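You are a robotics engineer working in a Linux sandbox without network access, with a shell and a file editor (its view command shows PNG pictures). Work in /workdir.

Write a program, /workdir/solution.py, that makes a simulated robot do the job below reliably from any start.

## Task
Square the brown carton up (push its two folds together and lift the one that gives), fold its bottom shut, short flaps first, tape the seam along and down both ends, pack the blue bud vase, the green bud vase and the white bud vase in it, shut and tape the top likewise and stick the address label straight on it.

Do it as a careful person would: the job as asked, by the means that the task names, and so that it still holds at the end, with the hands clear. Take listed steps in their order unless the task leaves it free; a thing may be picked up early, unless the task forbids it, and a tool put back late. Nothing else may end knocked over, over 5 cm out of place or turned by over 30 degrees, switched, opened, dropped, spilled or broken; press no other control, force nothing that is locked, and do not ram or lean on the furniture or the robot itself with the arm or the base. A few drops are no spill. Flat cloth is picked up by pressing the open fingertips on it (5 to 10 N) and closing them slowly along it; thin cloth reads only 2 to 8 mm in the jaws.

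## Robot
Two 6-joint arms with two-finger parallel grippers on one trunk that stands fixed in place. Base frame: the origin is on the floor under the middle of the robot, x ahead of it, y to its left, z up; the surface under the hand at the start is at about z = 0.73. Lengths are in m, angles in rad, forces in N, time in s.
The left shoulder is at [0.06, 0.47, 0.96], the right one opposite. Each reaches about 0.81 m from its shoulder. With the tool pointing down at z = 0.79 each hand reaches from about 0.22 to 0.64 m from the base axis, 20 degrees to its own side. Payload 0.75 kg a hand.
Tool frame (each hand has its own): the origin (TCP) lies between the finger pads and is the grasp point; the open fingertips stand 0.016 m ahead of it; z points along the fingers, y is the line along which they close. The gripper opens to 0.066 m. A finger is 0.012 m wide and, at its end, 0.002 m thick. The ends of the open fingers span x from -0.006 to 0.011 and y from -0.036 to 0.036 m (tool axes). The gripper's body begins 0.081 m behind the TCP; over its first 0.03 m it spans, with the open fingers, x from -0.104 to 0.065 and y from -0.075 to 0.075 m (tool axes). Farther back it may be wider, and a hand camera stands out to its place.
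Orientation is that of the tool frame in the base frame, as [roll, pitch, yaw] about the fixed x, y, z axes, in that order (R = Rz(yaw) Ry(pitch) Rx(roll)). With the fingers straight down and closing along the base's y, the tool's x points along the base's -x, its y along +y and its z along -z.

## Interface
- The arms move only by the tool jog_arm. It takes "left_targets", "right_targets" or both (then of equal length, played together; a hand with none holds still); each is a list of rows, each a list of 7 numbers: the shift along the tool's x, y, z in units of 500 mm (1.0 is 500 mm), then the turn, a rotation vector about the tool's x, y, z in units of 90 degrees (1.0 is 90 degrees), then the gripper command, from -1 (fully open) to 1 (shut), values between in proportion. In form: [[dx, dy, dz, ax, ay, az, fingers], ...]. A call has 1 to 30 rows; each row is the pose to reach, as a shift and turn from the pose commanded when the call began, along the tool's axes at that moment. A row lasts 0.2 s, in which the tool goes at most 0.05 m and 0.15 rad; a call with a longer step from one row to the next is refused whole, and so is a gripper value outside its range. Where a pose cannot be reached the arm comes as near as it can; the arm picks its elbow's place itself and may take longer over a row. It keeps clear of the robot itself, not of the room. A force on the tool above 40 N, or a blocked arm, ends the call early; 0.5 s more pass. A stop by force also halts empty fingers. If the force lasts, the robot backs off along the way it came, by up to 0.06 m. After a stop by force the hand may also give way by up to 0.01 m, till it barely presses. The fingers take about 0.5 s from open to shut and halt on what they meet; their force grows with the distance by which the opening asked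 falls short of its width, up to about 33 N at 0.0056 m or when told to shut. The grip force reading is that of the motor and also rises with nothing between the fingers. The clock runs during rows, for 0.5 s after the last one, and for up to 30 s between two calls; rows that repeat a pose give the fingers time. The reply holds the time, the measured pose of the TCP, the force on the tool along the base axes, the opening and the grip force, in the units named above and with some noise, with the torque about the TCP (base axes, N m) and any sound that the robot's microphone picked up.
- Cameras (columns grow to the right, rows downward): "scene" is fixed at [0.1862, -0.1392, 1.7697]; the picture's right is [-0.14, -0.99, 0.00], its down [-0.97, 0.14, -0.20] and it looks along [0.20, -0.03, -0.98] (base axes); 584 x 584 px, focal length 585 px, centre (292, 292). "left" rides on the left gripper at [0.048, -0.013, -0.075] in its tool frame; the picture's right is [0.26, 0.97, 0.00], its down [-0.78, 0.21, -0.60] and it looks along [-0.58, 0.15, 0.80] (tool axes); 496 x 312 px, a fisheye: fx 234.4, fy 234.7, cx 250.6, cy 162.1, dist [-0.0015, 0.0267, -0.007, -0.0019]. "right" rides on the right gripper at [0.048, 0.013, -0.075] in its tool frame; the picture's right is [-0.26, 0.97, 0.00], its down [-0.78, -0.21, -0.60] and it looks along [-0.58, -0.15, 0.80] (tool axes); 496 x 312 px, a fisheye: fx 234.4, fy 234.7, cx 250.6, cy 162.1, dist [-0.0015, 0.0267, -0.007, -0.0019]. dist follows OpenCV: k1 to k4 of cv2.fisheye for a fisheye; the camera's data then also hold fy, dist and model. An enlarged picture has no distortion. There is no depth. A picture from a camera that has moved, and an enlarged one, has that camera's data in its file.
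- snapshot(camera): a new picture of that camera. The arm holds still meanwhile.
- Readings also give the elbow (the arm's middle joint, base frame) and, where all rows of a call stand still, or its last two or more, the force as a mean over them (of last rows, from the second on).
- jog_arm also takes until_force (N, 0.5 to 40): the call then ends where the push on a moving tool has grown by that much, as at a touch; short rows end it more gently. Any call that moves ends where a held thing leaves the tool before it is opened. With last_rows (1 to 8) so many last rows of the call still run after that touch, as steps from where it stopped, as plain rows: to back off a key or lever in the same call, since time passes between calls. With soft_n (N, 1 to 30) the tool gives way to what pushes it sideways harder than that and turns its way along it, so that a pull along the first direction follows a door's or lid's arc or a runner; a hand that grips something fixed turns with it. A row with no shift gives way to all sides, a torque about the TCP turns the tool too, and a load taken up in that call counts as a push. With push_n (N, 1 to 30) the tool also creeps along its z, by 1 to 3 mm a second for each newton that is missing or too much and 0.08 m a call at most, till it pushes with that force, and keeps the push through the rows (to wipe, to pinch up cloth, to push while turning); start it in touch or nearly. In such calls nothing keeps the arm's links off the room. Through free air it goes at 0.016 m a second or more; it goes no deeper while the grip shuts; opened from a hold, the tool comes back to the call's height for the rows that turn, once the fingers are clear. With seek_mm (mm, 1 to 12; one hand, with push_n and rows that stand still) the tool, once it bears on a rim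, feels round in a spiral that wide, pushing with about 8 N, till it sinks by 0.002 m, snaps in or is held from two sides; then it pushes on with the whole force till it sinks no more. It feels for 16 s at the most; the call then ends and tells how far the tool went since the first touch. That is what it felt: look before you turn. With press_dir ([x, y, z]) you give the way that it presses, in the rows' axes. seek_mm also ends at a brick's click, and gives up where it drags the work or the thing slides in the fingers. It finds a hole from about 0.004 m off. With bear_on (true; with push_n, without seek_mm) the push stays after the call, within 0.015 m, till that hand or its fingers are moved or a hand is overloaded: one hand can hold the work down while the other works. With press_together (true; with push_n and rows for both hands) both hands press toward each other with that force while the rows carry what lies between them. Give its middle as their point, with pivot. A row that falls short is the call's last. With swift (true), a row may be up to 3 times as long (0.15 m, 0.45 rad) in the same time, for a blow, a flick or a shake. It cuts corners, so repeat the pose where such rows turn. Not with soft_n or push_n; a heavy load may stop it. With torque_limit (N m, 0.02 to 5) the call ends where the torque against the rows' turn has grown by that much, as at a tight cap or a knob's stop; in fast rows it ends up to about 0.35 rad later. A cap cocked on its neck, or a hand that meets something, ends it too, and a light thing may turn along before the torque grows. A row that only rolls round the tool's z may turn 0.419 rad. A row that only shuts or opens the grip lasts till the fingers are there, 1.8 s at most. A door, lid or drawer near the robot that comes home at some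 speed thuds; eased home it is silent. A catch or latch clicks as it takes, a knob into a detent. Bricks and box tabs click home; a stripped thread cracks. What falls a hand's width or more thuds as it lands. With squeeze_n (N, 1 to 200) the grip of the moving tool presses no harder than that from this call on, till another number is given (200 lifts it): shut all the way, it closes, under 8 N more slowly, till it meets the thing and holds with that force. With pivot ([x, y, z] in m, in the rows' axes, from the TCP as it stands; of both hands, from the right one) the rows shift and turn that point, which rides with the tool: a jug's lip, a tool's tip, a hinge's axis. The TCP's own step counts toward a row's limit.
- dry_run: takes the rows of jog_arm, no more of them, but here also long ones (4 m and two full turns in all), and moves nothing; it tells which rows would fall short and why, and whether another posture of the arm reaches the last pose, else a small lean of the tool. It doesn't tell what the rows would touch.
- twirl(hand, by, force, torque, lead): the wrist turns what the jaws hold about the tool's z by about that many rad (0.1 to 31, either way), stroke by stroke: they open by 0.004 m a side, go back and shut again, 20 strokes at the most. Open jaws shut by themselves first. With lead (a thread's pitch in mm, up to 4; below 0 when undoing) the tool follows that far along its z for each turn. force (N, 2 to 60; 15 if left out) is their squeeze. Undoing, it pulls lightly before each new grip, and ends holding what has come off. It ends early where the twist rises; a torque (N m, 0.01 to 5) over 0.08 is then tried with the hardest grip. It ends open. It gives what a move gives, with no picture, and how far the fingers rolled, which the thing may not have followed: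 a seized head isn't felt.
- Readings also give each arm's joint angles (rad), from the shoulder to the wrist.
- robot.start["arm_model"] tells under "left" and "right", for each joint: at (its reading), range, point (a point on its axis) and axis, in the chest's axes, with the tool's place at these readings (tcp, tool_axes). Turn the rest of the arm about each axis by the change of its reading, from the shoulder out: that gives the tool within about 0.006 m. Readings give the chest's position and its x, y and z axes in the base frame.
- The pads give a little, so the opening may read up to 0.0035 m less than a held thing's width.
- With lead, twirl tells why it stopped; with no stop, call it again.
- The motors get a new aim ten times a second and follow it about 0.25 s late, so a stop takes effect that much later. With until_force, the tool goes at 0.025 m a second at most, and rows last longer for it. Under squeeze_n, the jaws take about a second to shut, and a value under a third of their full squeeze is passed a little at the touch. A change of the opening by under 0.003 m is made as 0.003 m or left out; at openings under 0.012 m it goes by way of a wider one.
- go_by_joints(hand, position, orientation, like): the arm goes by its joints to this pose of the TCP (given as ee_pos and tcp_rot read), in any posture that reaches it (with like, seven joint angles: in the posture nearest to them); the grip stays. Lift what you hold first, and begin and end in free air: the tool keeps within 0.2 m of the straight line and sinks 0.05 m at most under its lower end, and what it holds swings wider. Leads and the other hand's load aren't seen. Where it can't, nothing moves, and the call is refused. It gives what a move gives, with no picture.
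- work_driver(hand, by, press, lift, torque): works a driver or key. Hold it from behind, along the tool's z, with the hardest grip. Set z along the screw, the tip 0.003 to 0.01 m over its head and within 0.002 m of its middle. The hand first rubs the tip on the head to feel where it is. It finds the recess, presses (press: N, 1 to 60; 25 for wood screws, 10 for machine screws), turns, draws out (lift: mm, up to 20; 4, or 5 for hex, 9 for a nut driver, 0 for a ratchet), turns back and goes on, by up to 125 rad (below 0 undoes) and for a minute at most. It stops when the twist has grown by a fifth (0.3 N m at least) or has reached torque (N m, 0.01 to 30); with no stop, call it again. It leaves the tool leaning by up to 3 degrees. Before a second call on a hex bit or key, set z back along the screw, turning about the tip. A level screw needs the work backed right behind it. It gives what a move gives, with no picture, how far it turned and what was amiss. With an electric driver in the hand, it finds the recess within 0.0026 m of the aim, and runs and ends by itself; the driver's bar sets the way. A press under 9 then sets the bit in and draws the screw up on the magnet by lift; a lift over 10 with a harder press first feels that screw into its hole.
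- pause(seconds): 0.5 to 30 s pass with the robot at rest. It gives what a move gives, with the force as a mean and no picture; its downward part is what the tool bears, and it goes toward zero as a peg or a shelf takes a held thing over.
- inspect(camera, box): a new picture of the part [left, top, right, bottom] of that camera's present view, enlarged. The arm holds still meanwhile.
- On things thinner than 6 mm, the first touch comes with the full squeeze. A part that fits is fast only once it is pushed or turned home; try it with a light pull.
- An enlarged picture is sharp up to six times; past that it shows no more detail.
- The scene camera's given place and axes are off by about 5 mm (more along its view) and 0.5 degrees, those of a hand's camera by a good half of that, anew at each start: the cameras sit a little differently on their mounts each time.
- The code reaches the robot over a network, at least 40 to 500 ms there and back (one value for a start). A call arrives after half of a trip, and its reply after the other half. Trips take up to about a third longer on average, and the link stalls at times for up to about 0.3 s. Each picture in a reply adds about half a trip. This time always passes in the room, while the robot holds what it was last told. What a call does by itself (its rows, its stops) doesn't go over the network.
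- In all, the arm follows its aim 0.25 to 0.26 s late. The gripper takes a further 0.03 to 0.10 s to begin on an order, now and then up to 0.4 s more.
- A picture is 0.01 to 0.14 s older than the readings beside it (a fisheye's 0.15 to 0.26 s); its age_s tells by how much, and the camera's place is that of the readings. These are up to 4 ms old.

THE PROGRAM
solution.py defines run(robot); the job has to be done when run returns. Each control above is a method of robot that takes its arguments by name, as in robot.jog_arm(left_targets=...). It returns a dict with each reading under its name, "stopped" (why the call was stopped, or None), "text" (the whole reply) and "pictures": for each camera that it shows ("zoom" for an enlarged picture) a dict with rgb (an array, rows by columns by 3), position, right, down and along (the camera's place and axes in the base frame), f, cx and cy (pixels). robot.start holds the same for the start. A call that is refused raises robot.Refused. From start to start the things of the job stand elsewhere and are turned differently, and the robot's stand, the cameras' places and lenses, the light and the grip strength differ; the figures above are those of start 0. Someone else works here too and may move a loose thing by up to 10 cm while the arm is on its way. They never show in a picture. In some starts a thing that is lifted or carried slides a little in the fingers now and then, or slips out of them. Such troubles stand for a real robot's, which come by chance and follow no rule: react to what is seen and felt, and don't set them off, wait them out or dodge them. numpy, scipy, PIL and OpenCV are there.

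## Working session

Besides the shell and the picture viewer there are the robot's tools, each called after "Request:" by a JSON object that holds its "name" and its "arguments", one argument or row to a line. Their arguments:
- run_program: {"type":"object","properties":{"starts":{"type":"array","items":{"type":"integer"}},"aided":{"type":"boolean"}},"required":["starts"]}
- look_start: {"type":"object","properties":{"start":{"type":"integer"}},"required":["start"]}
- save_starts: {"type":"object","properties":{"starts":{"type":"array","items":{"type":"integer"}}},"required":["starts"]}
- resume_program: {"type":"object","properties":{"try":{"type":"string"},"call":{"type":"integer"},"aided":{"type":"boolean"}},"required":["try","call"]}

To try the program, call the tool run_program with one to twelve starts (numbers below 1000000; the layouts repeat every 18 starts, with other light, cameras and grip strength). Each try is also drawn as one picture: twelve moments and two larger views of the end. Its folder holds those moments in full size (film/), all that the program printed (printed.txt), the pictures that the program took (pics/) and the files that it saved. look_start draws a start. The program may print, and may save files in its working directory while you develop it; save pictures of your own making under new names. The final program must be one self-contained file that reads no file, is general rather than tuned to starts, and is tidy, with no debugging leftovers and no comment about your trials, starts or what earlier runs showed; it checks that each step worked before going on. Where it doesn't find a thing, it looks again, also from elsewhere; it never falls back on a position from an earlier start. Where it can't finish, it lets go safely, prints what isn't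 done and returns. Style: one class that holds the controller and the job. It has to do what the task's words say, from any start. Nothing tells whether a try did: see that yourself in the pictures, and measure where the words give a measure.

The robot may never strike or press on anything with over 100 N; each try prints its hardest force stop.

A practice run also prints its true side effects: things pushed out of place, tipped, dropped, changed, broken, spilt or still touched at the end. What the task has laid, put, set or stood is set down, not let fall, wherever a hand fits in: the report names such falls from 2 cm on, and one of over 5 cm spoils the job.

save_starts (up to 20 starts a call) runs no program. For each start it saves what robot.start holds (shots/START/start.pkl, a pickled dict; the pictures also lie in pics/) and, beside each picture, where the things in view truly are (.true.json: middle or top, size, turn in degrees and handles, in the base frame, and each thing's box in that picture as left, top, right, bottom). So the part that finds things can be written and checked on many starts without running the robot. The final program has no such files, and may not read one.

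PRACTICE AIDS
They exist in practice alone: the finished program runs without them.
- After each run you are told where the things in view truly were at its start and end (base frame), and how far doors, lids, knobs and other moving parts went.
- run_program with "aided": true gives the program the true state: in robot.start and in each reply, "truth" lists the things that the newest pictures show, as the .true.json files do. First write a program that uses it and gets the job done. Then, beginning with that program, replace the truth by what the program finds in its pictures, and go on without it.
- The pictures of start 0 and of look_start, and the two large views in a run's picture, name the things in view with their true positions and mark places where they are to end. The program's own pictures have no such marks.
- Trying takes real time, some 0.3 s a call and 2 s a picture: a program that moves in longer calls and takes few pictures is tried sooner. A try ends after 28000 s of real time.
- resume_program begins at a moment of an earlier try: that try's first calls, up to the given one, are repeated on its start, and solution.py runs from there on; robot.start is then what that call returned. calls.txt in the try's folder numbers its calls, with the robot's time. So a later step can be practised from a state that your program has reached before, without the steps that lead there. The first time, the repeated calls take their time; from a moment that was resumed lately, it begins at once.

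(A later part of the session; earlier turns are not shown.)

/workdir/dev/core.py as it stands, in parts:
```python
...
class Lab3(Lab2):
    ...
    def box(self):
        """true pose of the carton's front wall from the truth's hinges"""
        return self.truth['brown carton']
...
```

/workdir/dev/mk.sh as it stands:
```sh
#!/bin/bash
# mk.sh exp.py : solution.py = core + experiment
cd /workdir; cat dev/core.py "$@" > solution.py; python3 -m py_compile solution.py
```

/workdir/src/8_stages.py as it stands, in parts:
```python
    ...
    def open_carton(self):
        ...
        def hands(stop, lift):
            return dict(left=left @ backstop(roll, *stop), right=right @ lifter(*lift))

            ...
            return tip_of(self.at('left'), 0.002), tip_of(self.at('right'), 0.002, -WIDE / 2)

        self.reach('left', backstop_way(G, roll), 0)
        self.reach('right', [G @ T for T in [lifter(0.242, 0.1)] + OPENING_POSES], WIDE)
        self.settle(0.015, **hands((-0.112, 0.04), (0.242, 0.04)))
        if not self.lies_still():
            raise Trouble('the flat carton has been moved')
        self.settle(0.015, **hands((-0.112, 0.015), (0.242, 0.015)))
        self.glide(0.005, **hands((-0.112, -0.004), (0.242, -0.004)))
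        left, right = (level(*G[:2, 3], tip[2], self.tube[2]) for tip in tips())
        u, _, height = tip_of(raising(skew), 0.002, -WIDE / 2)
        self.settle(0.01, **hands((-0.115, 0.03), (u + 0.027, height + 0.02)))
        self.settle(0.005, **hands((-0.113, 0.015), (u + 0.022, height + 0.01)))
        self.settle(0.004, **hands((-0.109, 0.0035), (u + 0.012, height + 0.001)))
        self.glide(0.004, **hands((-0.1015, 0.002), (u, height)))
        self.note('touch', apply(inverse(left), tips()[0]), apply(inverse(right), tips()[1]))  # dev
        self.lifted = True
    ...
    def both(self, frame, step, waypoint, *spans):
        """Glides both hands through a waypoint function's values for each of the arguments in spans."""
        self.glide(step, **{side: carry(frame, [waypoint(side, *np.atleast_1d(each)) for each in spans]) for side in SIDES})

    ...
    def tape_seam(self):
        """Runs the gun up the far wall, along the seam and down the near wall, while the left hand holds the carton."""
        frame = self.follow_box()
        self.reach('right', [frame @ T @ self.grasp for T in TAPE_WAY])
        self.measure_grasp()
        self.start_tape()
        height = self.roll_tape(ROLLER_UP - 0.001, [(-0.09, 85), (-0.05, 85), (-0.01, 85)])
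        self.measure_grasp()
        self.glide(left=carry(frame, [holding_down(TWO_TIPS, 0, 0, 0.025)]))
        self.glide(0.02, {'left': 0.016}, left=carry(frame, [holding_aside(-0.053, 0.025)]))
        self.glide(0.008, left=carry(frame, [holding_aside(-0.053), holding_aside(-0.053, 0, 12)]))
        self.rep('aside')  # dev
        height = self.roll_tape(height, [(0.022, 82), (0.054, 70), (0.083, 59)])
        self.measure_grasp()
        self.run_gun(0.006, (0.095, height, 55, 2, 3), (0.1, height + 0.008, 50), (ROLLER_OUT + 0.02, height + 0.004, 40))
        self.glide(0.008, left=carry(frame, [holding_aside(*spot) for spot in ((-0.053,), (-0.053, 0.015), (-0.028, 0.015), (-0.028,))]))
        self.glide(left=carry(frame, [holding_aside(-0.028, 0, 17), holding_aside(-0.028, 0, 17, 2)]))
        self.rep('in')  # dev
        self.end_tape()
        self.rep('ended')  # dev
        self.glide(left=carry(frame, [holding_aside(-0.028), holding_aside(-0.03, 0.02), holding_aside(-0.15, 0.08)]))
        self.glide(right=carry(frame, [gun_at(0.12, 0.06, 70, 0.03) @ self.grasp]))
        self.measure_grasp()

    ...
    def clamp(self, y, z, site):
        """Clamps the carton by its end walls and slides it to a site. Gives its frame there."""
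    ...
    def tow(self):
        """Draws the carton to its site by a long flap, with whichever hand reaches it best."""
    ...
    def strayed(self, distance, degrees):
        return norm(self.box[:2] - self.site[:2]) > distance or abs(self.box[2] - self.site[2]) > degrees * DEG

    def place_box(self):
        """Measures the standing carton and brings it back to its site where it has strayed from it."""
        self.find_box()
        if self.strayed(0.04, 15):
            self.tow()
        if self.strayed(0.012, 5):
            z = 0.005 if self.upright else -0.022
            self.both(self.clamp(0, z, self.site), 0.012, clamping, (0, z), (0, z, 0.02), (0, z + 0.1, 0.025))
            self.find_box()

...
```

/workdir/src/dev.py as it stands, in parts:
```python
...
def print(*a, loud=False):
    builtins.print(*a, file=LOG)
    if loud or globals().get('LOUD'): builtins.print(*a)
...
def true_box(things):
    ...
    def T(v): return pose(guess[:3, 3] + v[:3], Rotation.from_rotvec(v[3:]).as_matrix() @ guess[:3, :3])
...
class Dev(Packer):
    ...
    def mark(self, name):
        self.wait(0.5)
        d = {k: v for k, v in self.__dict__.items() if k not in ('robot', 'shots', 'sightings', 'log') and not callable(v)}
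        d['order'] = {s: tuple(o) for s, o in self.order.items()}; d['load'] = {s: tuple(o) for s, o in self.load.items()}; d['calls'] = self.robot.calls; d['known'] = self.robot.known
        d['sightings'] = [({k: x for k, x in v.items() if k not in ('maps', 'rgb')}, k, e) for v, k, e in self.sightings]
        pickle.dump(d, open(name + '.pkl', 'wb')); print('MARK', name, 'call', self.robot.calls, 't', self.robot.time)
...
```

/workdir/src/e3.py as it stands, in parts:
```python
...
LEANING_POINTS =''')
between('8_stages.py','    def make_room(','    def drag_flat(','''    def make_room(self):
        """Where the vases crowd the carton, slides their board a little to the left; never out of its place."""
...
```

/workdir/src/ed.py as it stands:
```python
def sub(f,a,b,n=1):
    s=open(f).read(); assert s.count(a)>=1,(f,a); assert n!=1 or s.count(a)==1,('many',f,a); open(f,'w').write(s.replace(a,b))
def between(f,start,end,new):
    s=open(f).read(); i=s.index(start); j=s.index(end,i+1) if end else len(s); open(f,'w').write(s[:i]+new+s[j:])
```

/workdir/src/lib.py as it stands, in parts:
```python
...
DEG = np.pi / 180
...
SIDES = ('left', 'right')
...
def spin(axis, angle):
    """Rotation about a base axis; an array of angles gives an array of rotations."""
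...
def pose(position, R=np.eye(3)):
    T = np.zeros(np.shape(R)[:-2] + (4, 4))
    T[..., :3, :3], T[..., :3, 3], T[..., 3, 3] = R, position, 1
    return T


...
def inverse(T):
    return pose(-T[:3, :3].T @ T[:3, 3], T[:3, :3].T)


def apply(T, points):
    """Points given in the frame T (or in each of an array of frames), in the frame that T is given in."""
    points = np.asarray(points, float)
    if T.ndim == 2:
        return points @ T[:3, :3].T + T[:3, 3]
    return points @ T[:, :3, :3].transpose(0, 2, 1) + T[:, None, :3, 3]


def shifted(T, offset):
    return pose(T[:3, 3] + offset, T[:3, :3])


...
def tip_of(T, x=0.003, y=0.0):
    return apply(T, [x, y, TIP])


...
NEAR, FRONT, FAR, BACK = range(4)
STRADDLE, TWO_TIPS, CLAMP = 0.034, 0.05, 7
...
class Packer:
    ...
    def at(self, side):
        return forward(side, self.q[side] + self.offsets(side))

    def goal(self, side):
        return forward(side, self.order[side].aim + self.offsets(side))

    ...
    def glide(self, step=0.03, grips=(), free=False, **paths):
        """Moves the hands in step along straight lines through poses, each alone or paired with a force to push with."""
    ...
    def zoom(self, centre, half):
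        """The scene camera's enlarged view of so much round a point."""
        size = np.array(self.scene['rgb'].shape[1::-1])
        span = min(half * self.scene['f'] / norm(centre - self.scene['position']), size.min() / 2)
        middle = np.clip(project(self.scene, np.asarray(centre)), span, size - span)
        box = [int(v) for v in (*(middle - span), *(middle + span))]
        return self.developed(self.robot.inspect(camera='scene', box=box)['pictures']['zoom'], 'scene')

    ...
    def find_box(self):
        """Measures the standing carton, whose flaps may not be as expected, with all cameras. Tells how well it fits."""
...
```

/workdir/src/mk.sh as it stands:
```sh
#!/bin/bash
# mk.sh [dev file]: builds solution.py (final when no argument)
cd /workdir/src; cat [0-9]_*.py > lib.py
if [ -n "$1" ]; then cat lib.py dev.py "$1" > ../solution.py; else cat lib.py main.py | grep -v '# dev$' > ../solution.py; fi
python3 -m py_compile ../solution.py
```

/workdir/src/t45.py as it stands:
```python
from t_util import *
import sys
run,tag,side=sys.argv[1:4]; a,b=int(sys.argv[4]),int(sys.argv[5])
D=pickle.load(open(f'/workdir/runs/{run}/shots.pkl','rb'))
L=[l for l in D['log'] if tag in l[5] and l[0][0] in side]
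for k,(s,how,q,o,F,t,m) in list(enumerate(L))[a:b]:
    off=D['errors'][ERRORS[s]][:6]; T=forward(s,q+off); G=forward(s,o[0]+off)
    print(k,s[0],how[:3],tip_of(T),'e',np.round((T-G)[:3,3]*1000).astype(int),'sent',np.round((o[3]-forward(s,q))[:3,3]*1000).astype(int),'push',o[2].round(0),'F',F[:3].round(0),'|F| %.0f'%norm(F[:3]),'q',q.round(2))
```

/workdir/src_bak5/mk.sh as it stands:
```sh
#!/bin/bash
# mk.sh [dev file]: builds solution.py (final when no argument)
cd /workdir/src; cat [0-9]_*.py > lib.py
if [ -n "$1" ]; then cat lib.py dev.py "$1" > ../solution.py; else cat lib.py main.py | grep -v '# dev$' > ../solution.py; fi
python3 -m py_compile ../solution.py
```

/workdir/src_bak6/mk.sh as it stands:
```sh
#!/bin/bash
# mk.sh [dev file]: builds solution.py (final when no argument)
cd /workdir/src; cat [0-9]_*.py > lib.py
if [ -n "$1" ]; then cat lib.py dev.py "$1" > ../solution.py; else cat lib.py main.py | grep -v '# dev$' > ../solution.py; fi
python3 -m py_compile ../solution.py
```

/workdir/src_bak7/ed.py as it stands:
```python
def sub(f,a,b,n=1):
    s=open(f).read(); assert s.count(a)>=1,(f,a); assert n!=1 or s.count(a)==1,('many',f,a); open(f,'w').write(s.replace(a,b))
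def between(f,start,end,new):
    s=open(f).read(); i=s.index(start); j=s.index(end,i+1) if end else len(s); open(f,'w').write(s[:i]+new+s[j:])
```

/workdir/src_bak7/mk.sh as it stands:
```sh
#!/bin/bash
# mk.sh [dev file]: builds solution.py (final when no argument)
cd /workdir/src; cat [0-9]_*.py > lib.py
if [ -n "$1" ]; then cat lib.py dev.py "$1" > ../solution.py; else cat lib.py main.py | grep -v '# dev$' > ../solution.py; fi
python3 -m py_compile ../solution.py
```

```bash
cd /workdir/src; python3 - <<'EOF'
from ed import *
sub('8_stages.py','''        self.glide(0.005, **hands((-0.112, -0.004), (0.242, -0.004)))''','''        self.glide(0.005, **hands((-0.112, -0.004), (0.242, -0.001)))''')
sub('8_stages.py','[(0.022, 82), (0.054, 70), (0.083, 59)]','[(0.023, 82), (0.057, 69), (0.09, 57)]')
sub('8_stages.py','(0.095, height, 55, 2, 3), (0.1, height + 0.008, 50)','(0.096, height, 55, 2, 3), (0.1, height + 0.008, 50)')
sub('8_stages.py','''        """Measures the standing carton and brings it back to its site where it has strayed from it."""
        self.find_box()
        if self.strayed(0.04, 15):
            self.tow()
        if self.strayed(0.012, 5):
''','''        """Measures the standing carton and brings it back to its site. While open at both ends it would fold up if clamped."""
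        self.find_box()
        stiff = self.upright or min(self.box[4 + NEAR], self.box[4 + FAR]) > 70 * DEG
        if self.strayed(0.04, 15) or self.strayed(0.015, 7) and not stiff:
            self.tow()
        if self.strayed(0.012, 5) and stiff:
''')
EOF
cat > x/llib.py <<'EOF'
def lprobe(J,frame,tag):
    J.zoom(frame[:3,3],0.3); B=true_box(J.robot.things)
    if B is None: return print(tag,'unseen')
    B=B@pose(0*Z,spin(2,np.pi*(B[:3,0]@frame[:3,0]<0)))@pose(0*Z,spin(0,np.pi))
    if not hasattr(J,'gauge'): J.gauge=frame[:3,3]-B[:3,3]
    B=shifted(B,J.gauge); D=inverse(frame)@B; r=J.robot.last
    th=np.arctan2(D[2,1],D[1,1])/DEG
    print(' LP',tag,'theta %.0f'%th,'axis',np.round(D[1:3,0]/DEG).astype(int),'pos',np.round(D[:3,3]*1000).astype(int),
      *[s[0]+str(np.round(apply(inverse(B),tip_of(J.at(s),-0.001))*1000).astype(int))+' e'+str(np.round(frame[:3,:3].T@(J.at(s)-J.goal(s))[:3,3]*1000).astype(int)) for s in SIDES])
EOF
cat x/llib.py - > x/l1.py <<'EOF'
STATE='123_start4024/m6'
def experiment(J):
    J.find_box(); J.mark('lay')
    frame = J.clamp(0.043, -0.005, J.site); lprobe(J,frame,'clamp')
    for sp in [(0.036,0.012),(0.03,0.028),(0.018,0.036),(0.005,0.044),(0.005,0.044),(-0.005,0.035),(-0.012,0.023),(-0.02,0.012),(-0.027,0)]:
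        J.both(frame,0.005,clamping,(*sp,0,CLAMP)); lprobe(J,frame,sp)
    J.both(frame, 0.008, clamping, (-0.027, 0), (-0.027, 0, 0.02), (-0.02, 0.08, 0.025)); lprobe(J,frame,'end')
EOF
./mk.sh x/l1.py; grep -a "MARK m6" ../runs/123_start40{24,26,29}/log.txt ../runs/104_start4010/log.txt
```

```text
../runs/123_start4024/log.txt:MARK m6 call 517 t 772.5
../runs/123_start4026/log.txt:MARK m6 call 494 t 928.5
../runs/123_start4029/log.txt:MARK m6 call 582 t 879.8
../runs/104_start4010/log.txt:MARK m6 call 434 t 856.7
```

Request:
{"name": "resume_program", "arguments": {
  "try": "123_start4024",
  "call": 517,
  "aided": true
}}

```text
start 4024: the program ran to its end; ended at 816 s after 44 calls; force stops 0; side effects: none; picture: runs/124_start4024/film.png
truly, at the start (base frame, m): brown carton middle [0.365, -0.179, 0.732], turned -77.0 degrees; bud vase middle [0.392, 0.193, 0.777], turned -6.0 degrees; brown carton inside top [0.324, -0.188, 0.798], turned -77.0 degrees; bud vase middle [0.295, 0.196, 0.777], turned -6.0 degrees; bud vase middle [0.34, 0.112, 0.777], turned -6.0 degrees; address label middle [0.503, 0.055, 0.805], turned -90.0 degrees; brown carton left wall middle [0.358, -0.145, 0.738], turned to 2.0 degrees (shut 90.0, open 0.0); brown carton left bottom flap middle [0.282, -0.162, 0.738], turned to 0.0 degrees (shut 90.0, open 0.0); brown carton left top flap middle [0.433, -0.128, 0.738], turned to 0.0 degrees (shut 90.0, open 0.0); brown carton front bottom flap middle [0.286, -0.197, 0.732], turned to 0.0 degrees (shut 90.0, open 0.0); brown carton front top flap middle [0.445, -0.161, 0.732], turned to 0.0 degrees (shut 90.0, open 0.0); vase board middle [0.339, 0.156, 0.736], turned 174.0 degrees; brown carton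 back wall middle [0.394, -0.306, 0.74], turned to 178.0 degrees (shut 90.0, open 0.0); label feeder middle [0.535, 0.055, 0.767], turned -90.0 degrees; brown carton back bottom flap middle [0.314, -0.324, 0.74], turned to 0.0 degrees (shut 90.0, open 0.0); brown carton back top flap middle [0.473, -0.288, 0.74], turned to 0.0 degrees (shut 90.0, open 0.0)
truly, at the end (base frame, m): brown carton middle [0.43, -0.12, 0.865], turned -35.0 degrees; bud vase middle [0.396, 0.233, 0.777], turned -6.0 degrees; brown carton inside top [0.454, -0.086, 0.799], turned -35.0 degrees; bud vase middle [0.3, 0.235, 0.777], turned -6.0 degrees; bud vase middle [0.344, 0.152, 0.777], turned -6.0 degrees; address label middle [0.503, 0.055, 0.805], turned -90.0 degrees; brown carton right top flap middle [0.471, -0.243, 0.799], turned to 0.0 degrees (shut 90.0, open 0.0); brown carton left wall middle [0.348, -0.063, 0.798], turned to 88.9 degrees (shut 90.0, open 0.0); brown carton right wall middle [0.515, -0.179, 0.799], turned to 88.9 degrees (shut 90.0, open 0.0); brown carton left top flap middle [0.303, -0.126, 0.798], turned to -0.0 degrees (shut 90.0, open 0.0); brown carton front top flap middle [0.384, -0.187, 0.865], turned to 0.9 degrees (shut 90.0, open 0.0); brown carton left bottom flap middle [0.4, -0.046, 0.799], turned to 90.7 degrees (shut 90.0, open 0.0); brown carton front bottom flap middle [0.458, -0.081, 0.832], turned to 90.4 degrees (shut 90.0, open 0.0); leaflet middle [0.708, -0.245, 0.863], turned -94.0 degrees; brown carton back bottom flap middle [0.46, -0.082, 0.765], turned to 90.4 degrees (shut 90.0, open 0.0); brown carton back top flap middle [0.386, -0.188, 0.732], turned to 1.1 degrees (shut 90.0, open 0.0)
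truly, parts that move: brown carton left wall turns from 90 (shut) to 0 (open) degrees: 2 at the start, 2 to 135 on the way, 88.9 at the end; brown carton left bottom flap turns from 90 (shut) to 0 (open) degrees: 0 at the start, 0 to 141.4 on the way, 90.7 at the end; brown carton left top flap turns from 90 (shut) to 0 (open) degrees: 0 at the start, 0 to 0 on the way, -0 at the end; brown carton front bottom flap turns from 90 (shut) to 0 (open) degrees: 0 at the start, -22.9 to 90.6 on the way, 90.4 at the end; brown carton front top flap turns from 90 (shut) to 0 (open) degrees: 0 at the start, 0 to 2.4 on the way, 0.9 at the end; brown carton back wall turns from 90 (shut) to 0 (open) degrees: 178 at the start, 45 to 178 on the way, 91.1 at the end; brown carton back bottom flap turns from 90 (shut) to 0 (open) degrees: 0 at the start, -29.9 to 90.7 on the way, 90.4 at the end; brown carton back top flap turns from 90 (shut) to 0 (open) degrees: 0 at the start, -0.3 to 3 on the way, 1.1 at the end
end 816.2 calls 561 real 28 step 6 MB 165
```

```bash
cd /workdir; grep -a "LP\|MARK" runs/124_start4024/log.txt | cut -c1-200
```

```text
MARK lay call 529 t 785.4
 LP clamp theta 0 axis [-1  0] pos [0 0 0] l[103  45  -6] e[ 0  0 -1] r[-102   44   -5] e[2 3 0]
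 LP (0.036, 0.012) theta 8 axis [-1 -1] pos [ 0 -7  9] l[103  47  -5] e[ 0  2 -3] r[-103   44   -5] e[ 1  3 -1]
 LP (0.03, 0.028) theta 20 axis [-1  0] pos [  0 -12  16] l[102  46  -5] e[-1  1 -1] r[-102   45   -4] e[ 2  2 -1]
 LP (0.018, 0.036) theta 27 axis [0 0] pos [  0 -21  19] l[103  46  -5] e[-1  4 -1] r[-102   45   -5] e[ 1  3 -1]
 LP (0.005, 0.044) theta 40 axis [0 0] pos [ -1 -30  17] l[102  46  -5] e[-1  3 -1] r[-102   45   -5] e[ 1  3 -2]
 LP (0.005, 0.044) theta 40 axis [0 0] pos [ -1 -30  17] l[103  46  -5] e[-1  3 -1] r[-102   45   -4] e[ 1  2 -1]
 LP (-0.005, 0.035) theta 44 axis [0 0] pos [ -1 -39  14] l[103  41 -11] e[-1  3 -1] r[-101   41   -9] e[1 2 1]
 LP (-0.012, 0.023) theta 47 axis [0 0] pos [  0 -47  11] l[102  37 -18] e[-1  3  3] r[-102   35  -18] e[1 2 2]
 LP (-0.02, 0.012) theta 53 axis [0 0] pos [  0 -59   7] l[103  32 -29] e[0 4 2] r[-103   30  -29] e[1 2 1]
 LP (-0.027, 0) theta 59 axis [0 0] pos [  0 -70   1] l[102  26 -39] e[-1  4  3] r[-102   24  -39] e[2 1 2]
 LP end theta 90 axis [3 0] pos [  2 -62 -46] l[129 124 -34] e[ 1  0 -3] r[-128  123  -50] e[ 0  1 -2]
```

```bash
cd /workdir/src; sed -i "s/123_start4024/123_start4029/" x/l1.py; ./mk.sh x/l1.py; python3 t45.py 123_start4029 'turning' lr 10 34 | cut -c1-130
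```

```text
10 l joi [0.279 0.017 0.975] e [-1 -1 -1] sent [ 2 -5  8] push [0. 0. 0.] F [-4. 10. -2.] |F| 11 q [ 1.12  0.1   1.85 -0.09  0.59 
11 l joi [0.174 0.231 0.984] e [0 0 1] sent [-1  2  5] push [0. 0. 0.] F [  4. -10.   1.] |F| 11 q [ 1.1  -0.34  2.12  0.    1.36 
12 r joi [ 0.266 -0.255  1.046] e [0 1 1] sent [ 1  1 12] push [0. 0. 0.] F [-0.  1. -5.] |F| 5 q [ 1.19 -0.4   2.07 -0.56  1.25 -
13 r joi [ 0.167 -0.251  0.986] e [1 0 0] sent [-1 -1  0] push [0. 0. 0.] F [-1.  0.  3.] |F| 3 q [ 1.1  -0.34  2.12 -0.    1.36  
14 l jog [0.173 0.233 0.984] e [-1  1  0] sent [0 1 5] push [0. 0. 0.] F [ 5. -9.  2.] |F| 10 q [ 1.1  -0.34  2.13  0.    1.36 -0.
15 l joi [ 0.276 -0.109  0.896] e [0 0 0] sent [ 0 -6 10] push [0. 0. 0.] F [-4. 12.  2.] |F| 13 q [ 1.3   0.57  1.42 -0.59  0.63 
16 r jog [ 0.166 -0.251  0.985] e [ 0 -1 -1] sent [-1  0  1] push [0. 0. 0.] F [1. 1. 3.] |F| 3 q [ 1.1  -0.33  2.12  0.    1.36  
17 r joi [ 0.162 -0.256  1.022] e [-1  0 -1] sent [ 0 -2  5] push [0. 0. 0.] F [2. 7. 2.] |F| 7 q [ 1.1  -0.48  2.12  0.    1.36  
18 r joi [ 0.46  -0.281  0.961] e [1 0 2] sent [3 1 6] push [0. 0. 0.] F [-12.  -1.  -2.] |F| 13 q [ 0.17  0.33  1.58  0.64  1.37 
19 r joi [ 0.456 -0.281  0.9  ] e [2 0 4] sent [2 1 2] push [0. 0. 0.] F [-4. -1.  2.] |F| 4 q [ 0.17  0.47  1.58  0.64  1.37 -2.1
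20 l jog [ 0.278 -0.118  0.868] e [ 0 -1  1] sent [ 1 -5  8] push [0. 0. 0.] F [-2. 10.  3.] |F| 11 q [ 1.3   0.64  1.4  -0.65  0.
21 r jog [ 0.462 -0.278  0.865] e [-1  0 -1] sent [5 3 6] push [0. 0. 0.] F [-12.  -2.   2.] |F| 12 q [ 0.18  0.55  1.57  0.65  1.
22 l jog [ 0.282 -0.126  0.837] e [-1  0  1] sent [ 3 -5  8] push [0. 0. 0.] F [-4. 13.  3.] |F| 14 q [ 1.3   0.72  1.36 -0.69  0.
23 r jog [ 0.472 -0.273  0.836] e [ 0  1 -1] sent [4 2 6] push [0. 0. 0.] F [-12.  -3.   3.] |F| 13 q [ 0.18  0.64  1.52  0.65  1.
24 l jog [ 0.293 -0.137  0.836] e [-1 -3 -1] sent [14 -2 15] push [ 6. -4.  0.] F [-11.  14.   3.] |F| 19 q [ 1.28  0.76  1.28 -0.
25 r jog [ 0.462 -0.266  0.839] e [ 1 -1  2] sent [-7 12 17] push [-6.  4.  0.] F [22. -3. -7.] |F| 23 q [ 0.2   0.6   1.58  0.67 
26 l jog [ 0.288 -0.139  0.836] e [-2 -1 -1] sent [13 -4 15] push [ 6. -4.  0.] F [-12.  23.   3.] |F| 26 q [ 1.29  0.77  1.28 -0.
27 r jog [ 0.456 -0.271  0.838] e [ 0 -1  2] sent [-5 11 17] push [-6.  4.  0.] F [22. -3. -5.] |F| 23 q [ 0.19  0.59  1.62  0.68 
28 l jog [ 0.322 -0.107  0.886] e [8 1 1] sent [ 3 -3 34] push [ 6. -4.  0.] F [  3. -11.  -5.] |F| 12 q [ 1.21  0.62  1.37 -0.54 
29 r jog [ 0.471 -0.231  0.887] e [-8  9  1] sent [1 3 5] push [-6.  4.  0.] F [-7. -2.  2.] |F| 7 q [ 0.27  0.6   1.43  0.67  1.3
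30 l jog [ 0.341 -0.085  0.846] e [ 7 -2  4] sent [2 1 3] push [ 6. -4.  0.] F [ 0. -3.  4.] |F| 5 q [ 1.16  0.64  1.48 -0.64  0.4
31 r jog [ 0.488 -0.204  0.843] e [-11  11   1] sent [4 4 6] push [-6.  4.  0.] F [-13.  -4.   2.] |F| 14 q [ 0.31  0.74  1.32  0.
32 l jog [ 0.31  -0.074  0.921] e [ 1 -1  0] sent [ 0 -4 33] push [0. 0. 0.] F [ 0.  0. -7.] |F| 7 q [ 1.21  0.46  1.52 -0.49  0.5
33 r jog [ 0.514 -0.236  0.922] e [0 0 0] sent [ 3  0 27] push [0. 0. 0.] F [-1.  1. -8.] |F| 8 q [ 0.24  0.67  1.16  0.64  1.51 -
```

Request:
{"name": "resume_program", "arguments": {
  "try": "123_start4029",
  "call": 582,
  "aided": true
}}

```text
start 4029: the program ran to its end; ended at 922 s after 44 calls; force stops 4, the hardest at 43 N; side effects: none; picture: runs/125_start4029/film.png
truly, at the start (base frame, m): brown carton middle [0.435, -0.218, 0.732], turned -91.0 degrees; bud vase middle [0.379, 0.144, 0.777], turned 8.0 degrees; brown carton inside top [0.393, -0.217, 0.798], turned -91.0 degrees; bud vase middle [0.285, 0.123, 0.777], turned 8.0 degrees; bud vase middle [0.348, 0.053, 0.777], turned 8.0 degrees; address label middle [0.496, 0.048, 0.805], turned -96.0 degrees; brown carton left bottom flap middle [0.358, -0.181, 0.738], turned to 0.0 degrees (shut 90.0, open 0.0); vase board middle [0.337, 0.095, 0.736], turned -172.0 degrees; brown carton front bottom flap middle [0.354, -0.216, 0.732], turned to 0.0 degrees (shut 90.0, open 0.0); brown carton left wall middle [0.436, -0.182, 0.738], turned to 2.0 degrees (shut 90.0, open 0.0); label feeder middle [0.528, 0.045, 0.767], turned -96.0 degrees; brown carton back bottom flap middle [0.352, -0.346, 0.74], turned to 0.0 degrees (shut 90.0, open 0.0); brown carton left top flap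 middle [0.513, -0.183, 0.738], turned to 0.0 degrees (shut 90.0, open 0.0); brown carton back wall middle [0.433, -0.347, 0.74], turned to 178.0 degrees (shut 90.0, open 0.0); brown carton front top flap middle [0.516, -0.219, 0.732], turned to 0.0 degrees (shut 90.0, open 0.0); brown carton back top flap middle [0.515, -0.348, 0.74], turned to 0.0 degrees (shut 90.0, open 0.0)
truly, at the end (base frame, m): brown carton middle [0.414, -0.14, 0.865], turned -37.0 degrees; bud vase middle [0.377, 0.182, 0.777], turned 7.0 degrees; brown carton inside top [0.439, -0.107, 0.799], turned -37.0 degrees; bud vase middle [0.283, 0.162, 0.777], turned 7.0 degrees; bud vase middle [0.345, 0.092, 0.777], turned 7.0 degrees; address label middle [0.496, 0.048, 0.805], turned -96.0 degrees; brown carton right wall middle [0.496, -0.202, 0.798], turned to 89.4 degrees (shut 90.0, open 0.0); brown carton left wall middle [0.333, -0.08, 0.798], turned to 89.4 degrees (shut 90.0, open 0.0); brown carton right top flap middle [0.45, -0.264, 0.799], turned to 0.0 degrees (shut 90.0, open 0.0); brown carton left top flap middle [0.287, -0.142, 0.798], turned to -0.0 degrees (shut 90.0, open 0.0); brown carton left bottom flap middle [0.386, -0.064, 0.799], turned to 89.9 degrees (shut 90.0, open 0.0); brown carton front top flap middle [0.366, -0.206, 0.865], turned to 1.4 degrees (shut 90.0, open 0.0); brown carton front bottom flap middle [0.443, -0.102, 0.832], turned to 90.2 degrees (shut 90.0, open 0.0); brown carton back bottom flap middle [0.444, -0.103, 0.765], turned to 90.2 degrees (shut 90.0, open 0.0); leaflet middle [0.722, -0.292, 0.863], turned -97.0 degrees; brown carton back wall middle [0.415, -0.141, 0.732], turned to 90.6 degrees (shut 90.0, open 0.0)
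truly, parts that move: brown carton left bottom flap turns from 90 (shut) to 0 (open) degrees: 0 at the start, 0 to 140 on the way, 89.9 at the end; brown carton front bottom flap turns from 90 (shut) to 0 (open) degrees: 0 at the start, -20.5 to 90.4 on the way, 90.2 at the end; brown carton left wall turns from 90 (shut) to 0 (open) degrees: 2 at the start, 2 to 135 on the way, 89.4 at the end; brown carton back bottom flap turns from 90 (shut) to 0 (open) degrees: 0 at the start, -32.9 to 90.4 on the way, 90.2 at the end; brown carton left top flap turns from 90 (shut) to 0 (open) degrees: 0 at the start, 0 to 0 on the way, -0 at the end; brown carton back wall turns from 90 (shut) to 0 (open) degrees: 178 at the start, 45 to 178 on the way, 90.6 at the end; brown carton front top flap turns from 90 (shut) to 0 (open) degrees: 0 at the start, 0 to 2.4 on the way, 1.4 at the end; brown carton back top flap turns from 90 (shut) to 0 (open) degrees: 0 at the start, -0.7 to 0.5 on the way, 0.4 at the end
end 921.9 calls 626 real 30 step 6 MB 167
```

```bash
cd /workdir; grep -a "LP\|MARK" runs/125_start4029/log.txt | cut -c1-200
```

```text
MARK lay call 594 t 891.4
 LP clamp theta -0 axis [0 0] pos [0 0 0] l[105  46  -6] e[ 2  2 -1] r[-103   43   -4] e[1 1 1]
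 LP (0.036, 0.012) theta 8 axis [ 1 -1] pos [ 0 -6 10] l[105  45  -5] e[ 1  4 -2] r[-103   43   -5] e[1 1 0]
 LP (0.03, 0.028) theta 21 axis [0 0] pos [  1 -10  17] l[105  45  -6] e[ 2  4 -1] r[-103   43   -5] e[1 2 0]
 LP (0.018, 0.036) theta 28 axis [ 0 -1] pos [  0 -21  20] l[104  46  -6] e[ 1  4 -1] r[-104   43   -5] e[0 2 1]
 LP (0.005, 0.044) theta 119 axis [ 0 -2] pos [-2 26  0] l[104  49  -7] e[ 1  4 -3] r[-104   44   -4] e[0 2 0]
 LP (0.005, 0.044) theta 107 axis [ 1 -2] pos [-1 17 -4] l[104  50  -6] e[ 1  4 -2] r[-104   46   -4] e[0 1 0]
 LP (-0.005, 0.035) theta 73 axis [ 0 -2] pos [ -2 -22 -12] l[104  52  -5] e[ 0  4 -2] r[-104   47   -5] e[-1  1  1]
 LP (-0.012, 0.023) theta 86 axis [ 0 -2] pos [ -1 -18 -27] l[103  53  -5] e[ 0  3 -1] r[-104   47   -4] e[0 1 0]
 LP (-0.02, 0.012) theta 87 axis [ 0 -2] pos [ -1 -25 -37] l[103  53  -5] e[0 3 0] r[-104   47   -5] e[0 1 0]
 LP (-0.027, 0) theta 90 axis [1 0] pos [  1 -29 -46] l[103  47  -5] e[1 5 1] r[-105   47   -5] e[0 1 2]
 LP end theta 90 axis [1 0] pos [  1 -30 -46] l[127 126  -9] e[0 2 0] r[-131  124  -12] e[-2  0 -1]
```

```bash
cd /workdir/src; ls; wc -l [0-9]_*.py
```

```text
1_base.py
2_models.py
3_vision.py
4_calibration.py
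5_moves.py
6_control.py
7_find.py
8_stages.py
9_job.py
dev.py
e1.py
e2.py
e3.py
ed.py
layouts.pkl
lib.py
main.py
mk.sh
mock.pkl
mock.py
near.pkl
sites.pkl
t1.py
t10.py
t11.py
t12.py
t13.py
t14.py
t15.py
t16.py
t17.py
t18.py
t19.py
t2.py
t20.py
t21.py
t22.py
t23.py
t24.py
t25.py
t26.py
t27.py
t28.py
t29.py
t3.py
t30.py
t31.py
t32.py
t33.py
t34.py
t35.py
t36.py
t37.py
t38.py
t39.py
t4.py
t40.py
t41.py
t42.py
t43.py
t44.py
t45.py
t46.py
t5.py
t6.py
t7.py
t8.py
t9.py
t_util.py
x
   289 1_base.py
   127 2_models.py
   223 3_vision.py
    49 4_calibration.py
   390 5_moves.py
   293 6_control.py
   218 7_find.py
   619 8_stages.py
   146 9_job.py
  2354 total
```

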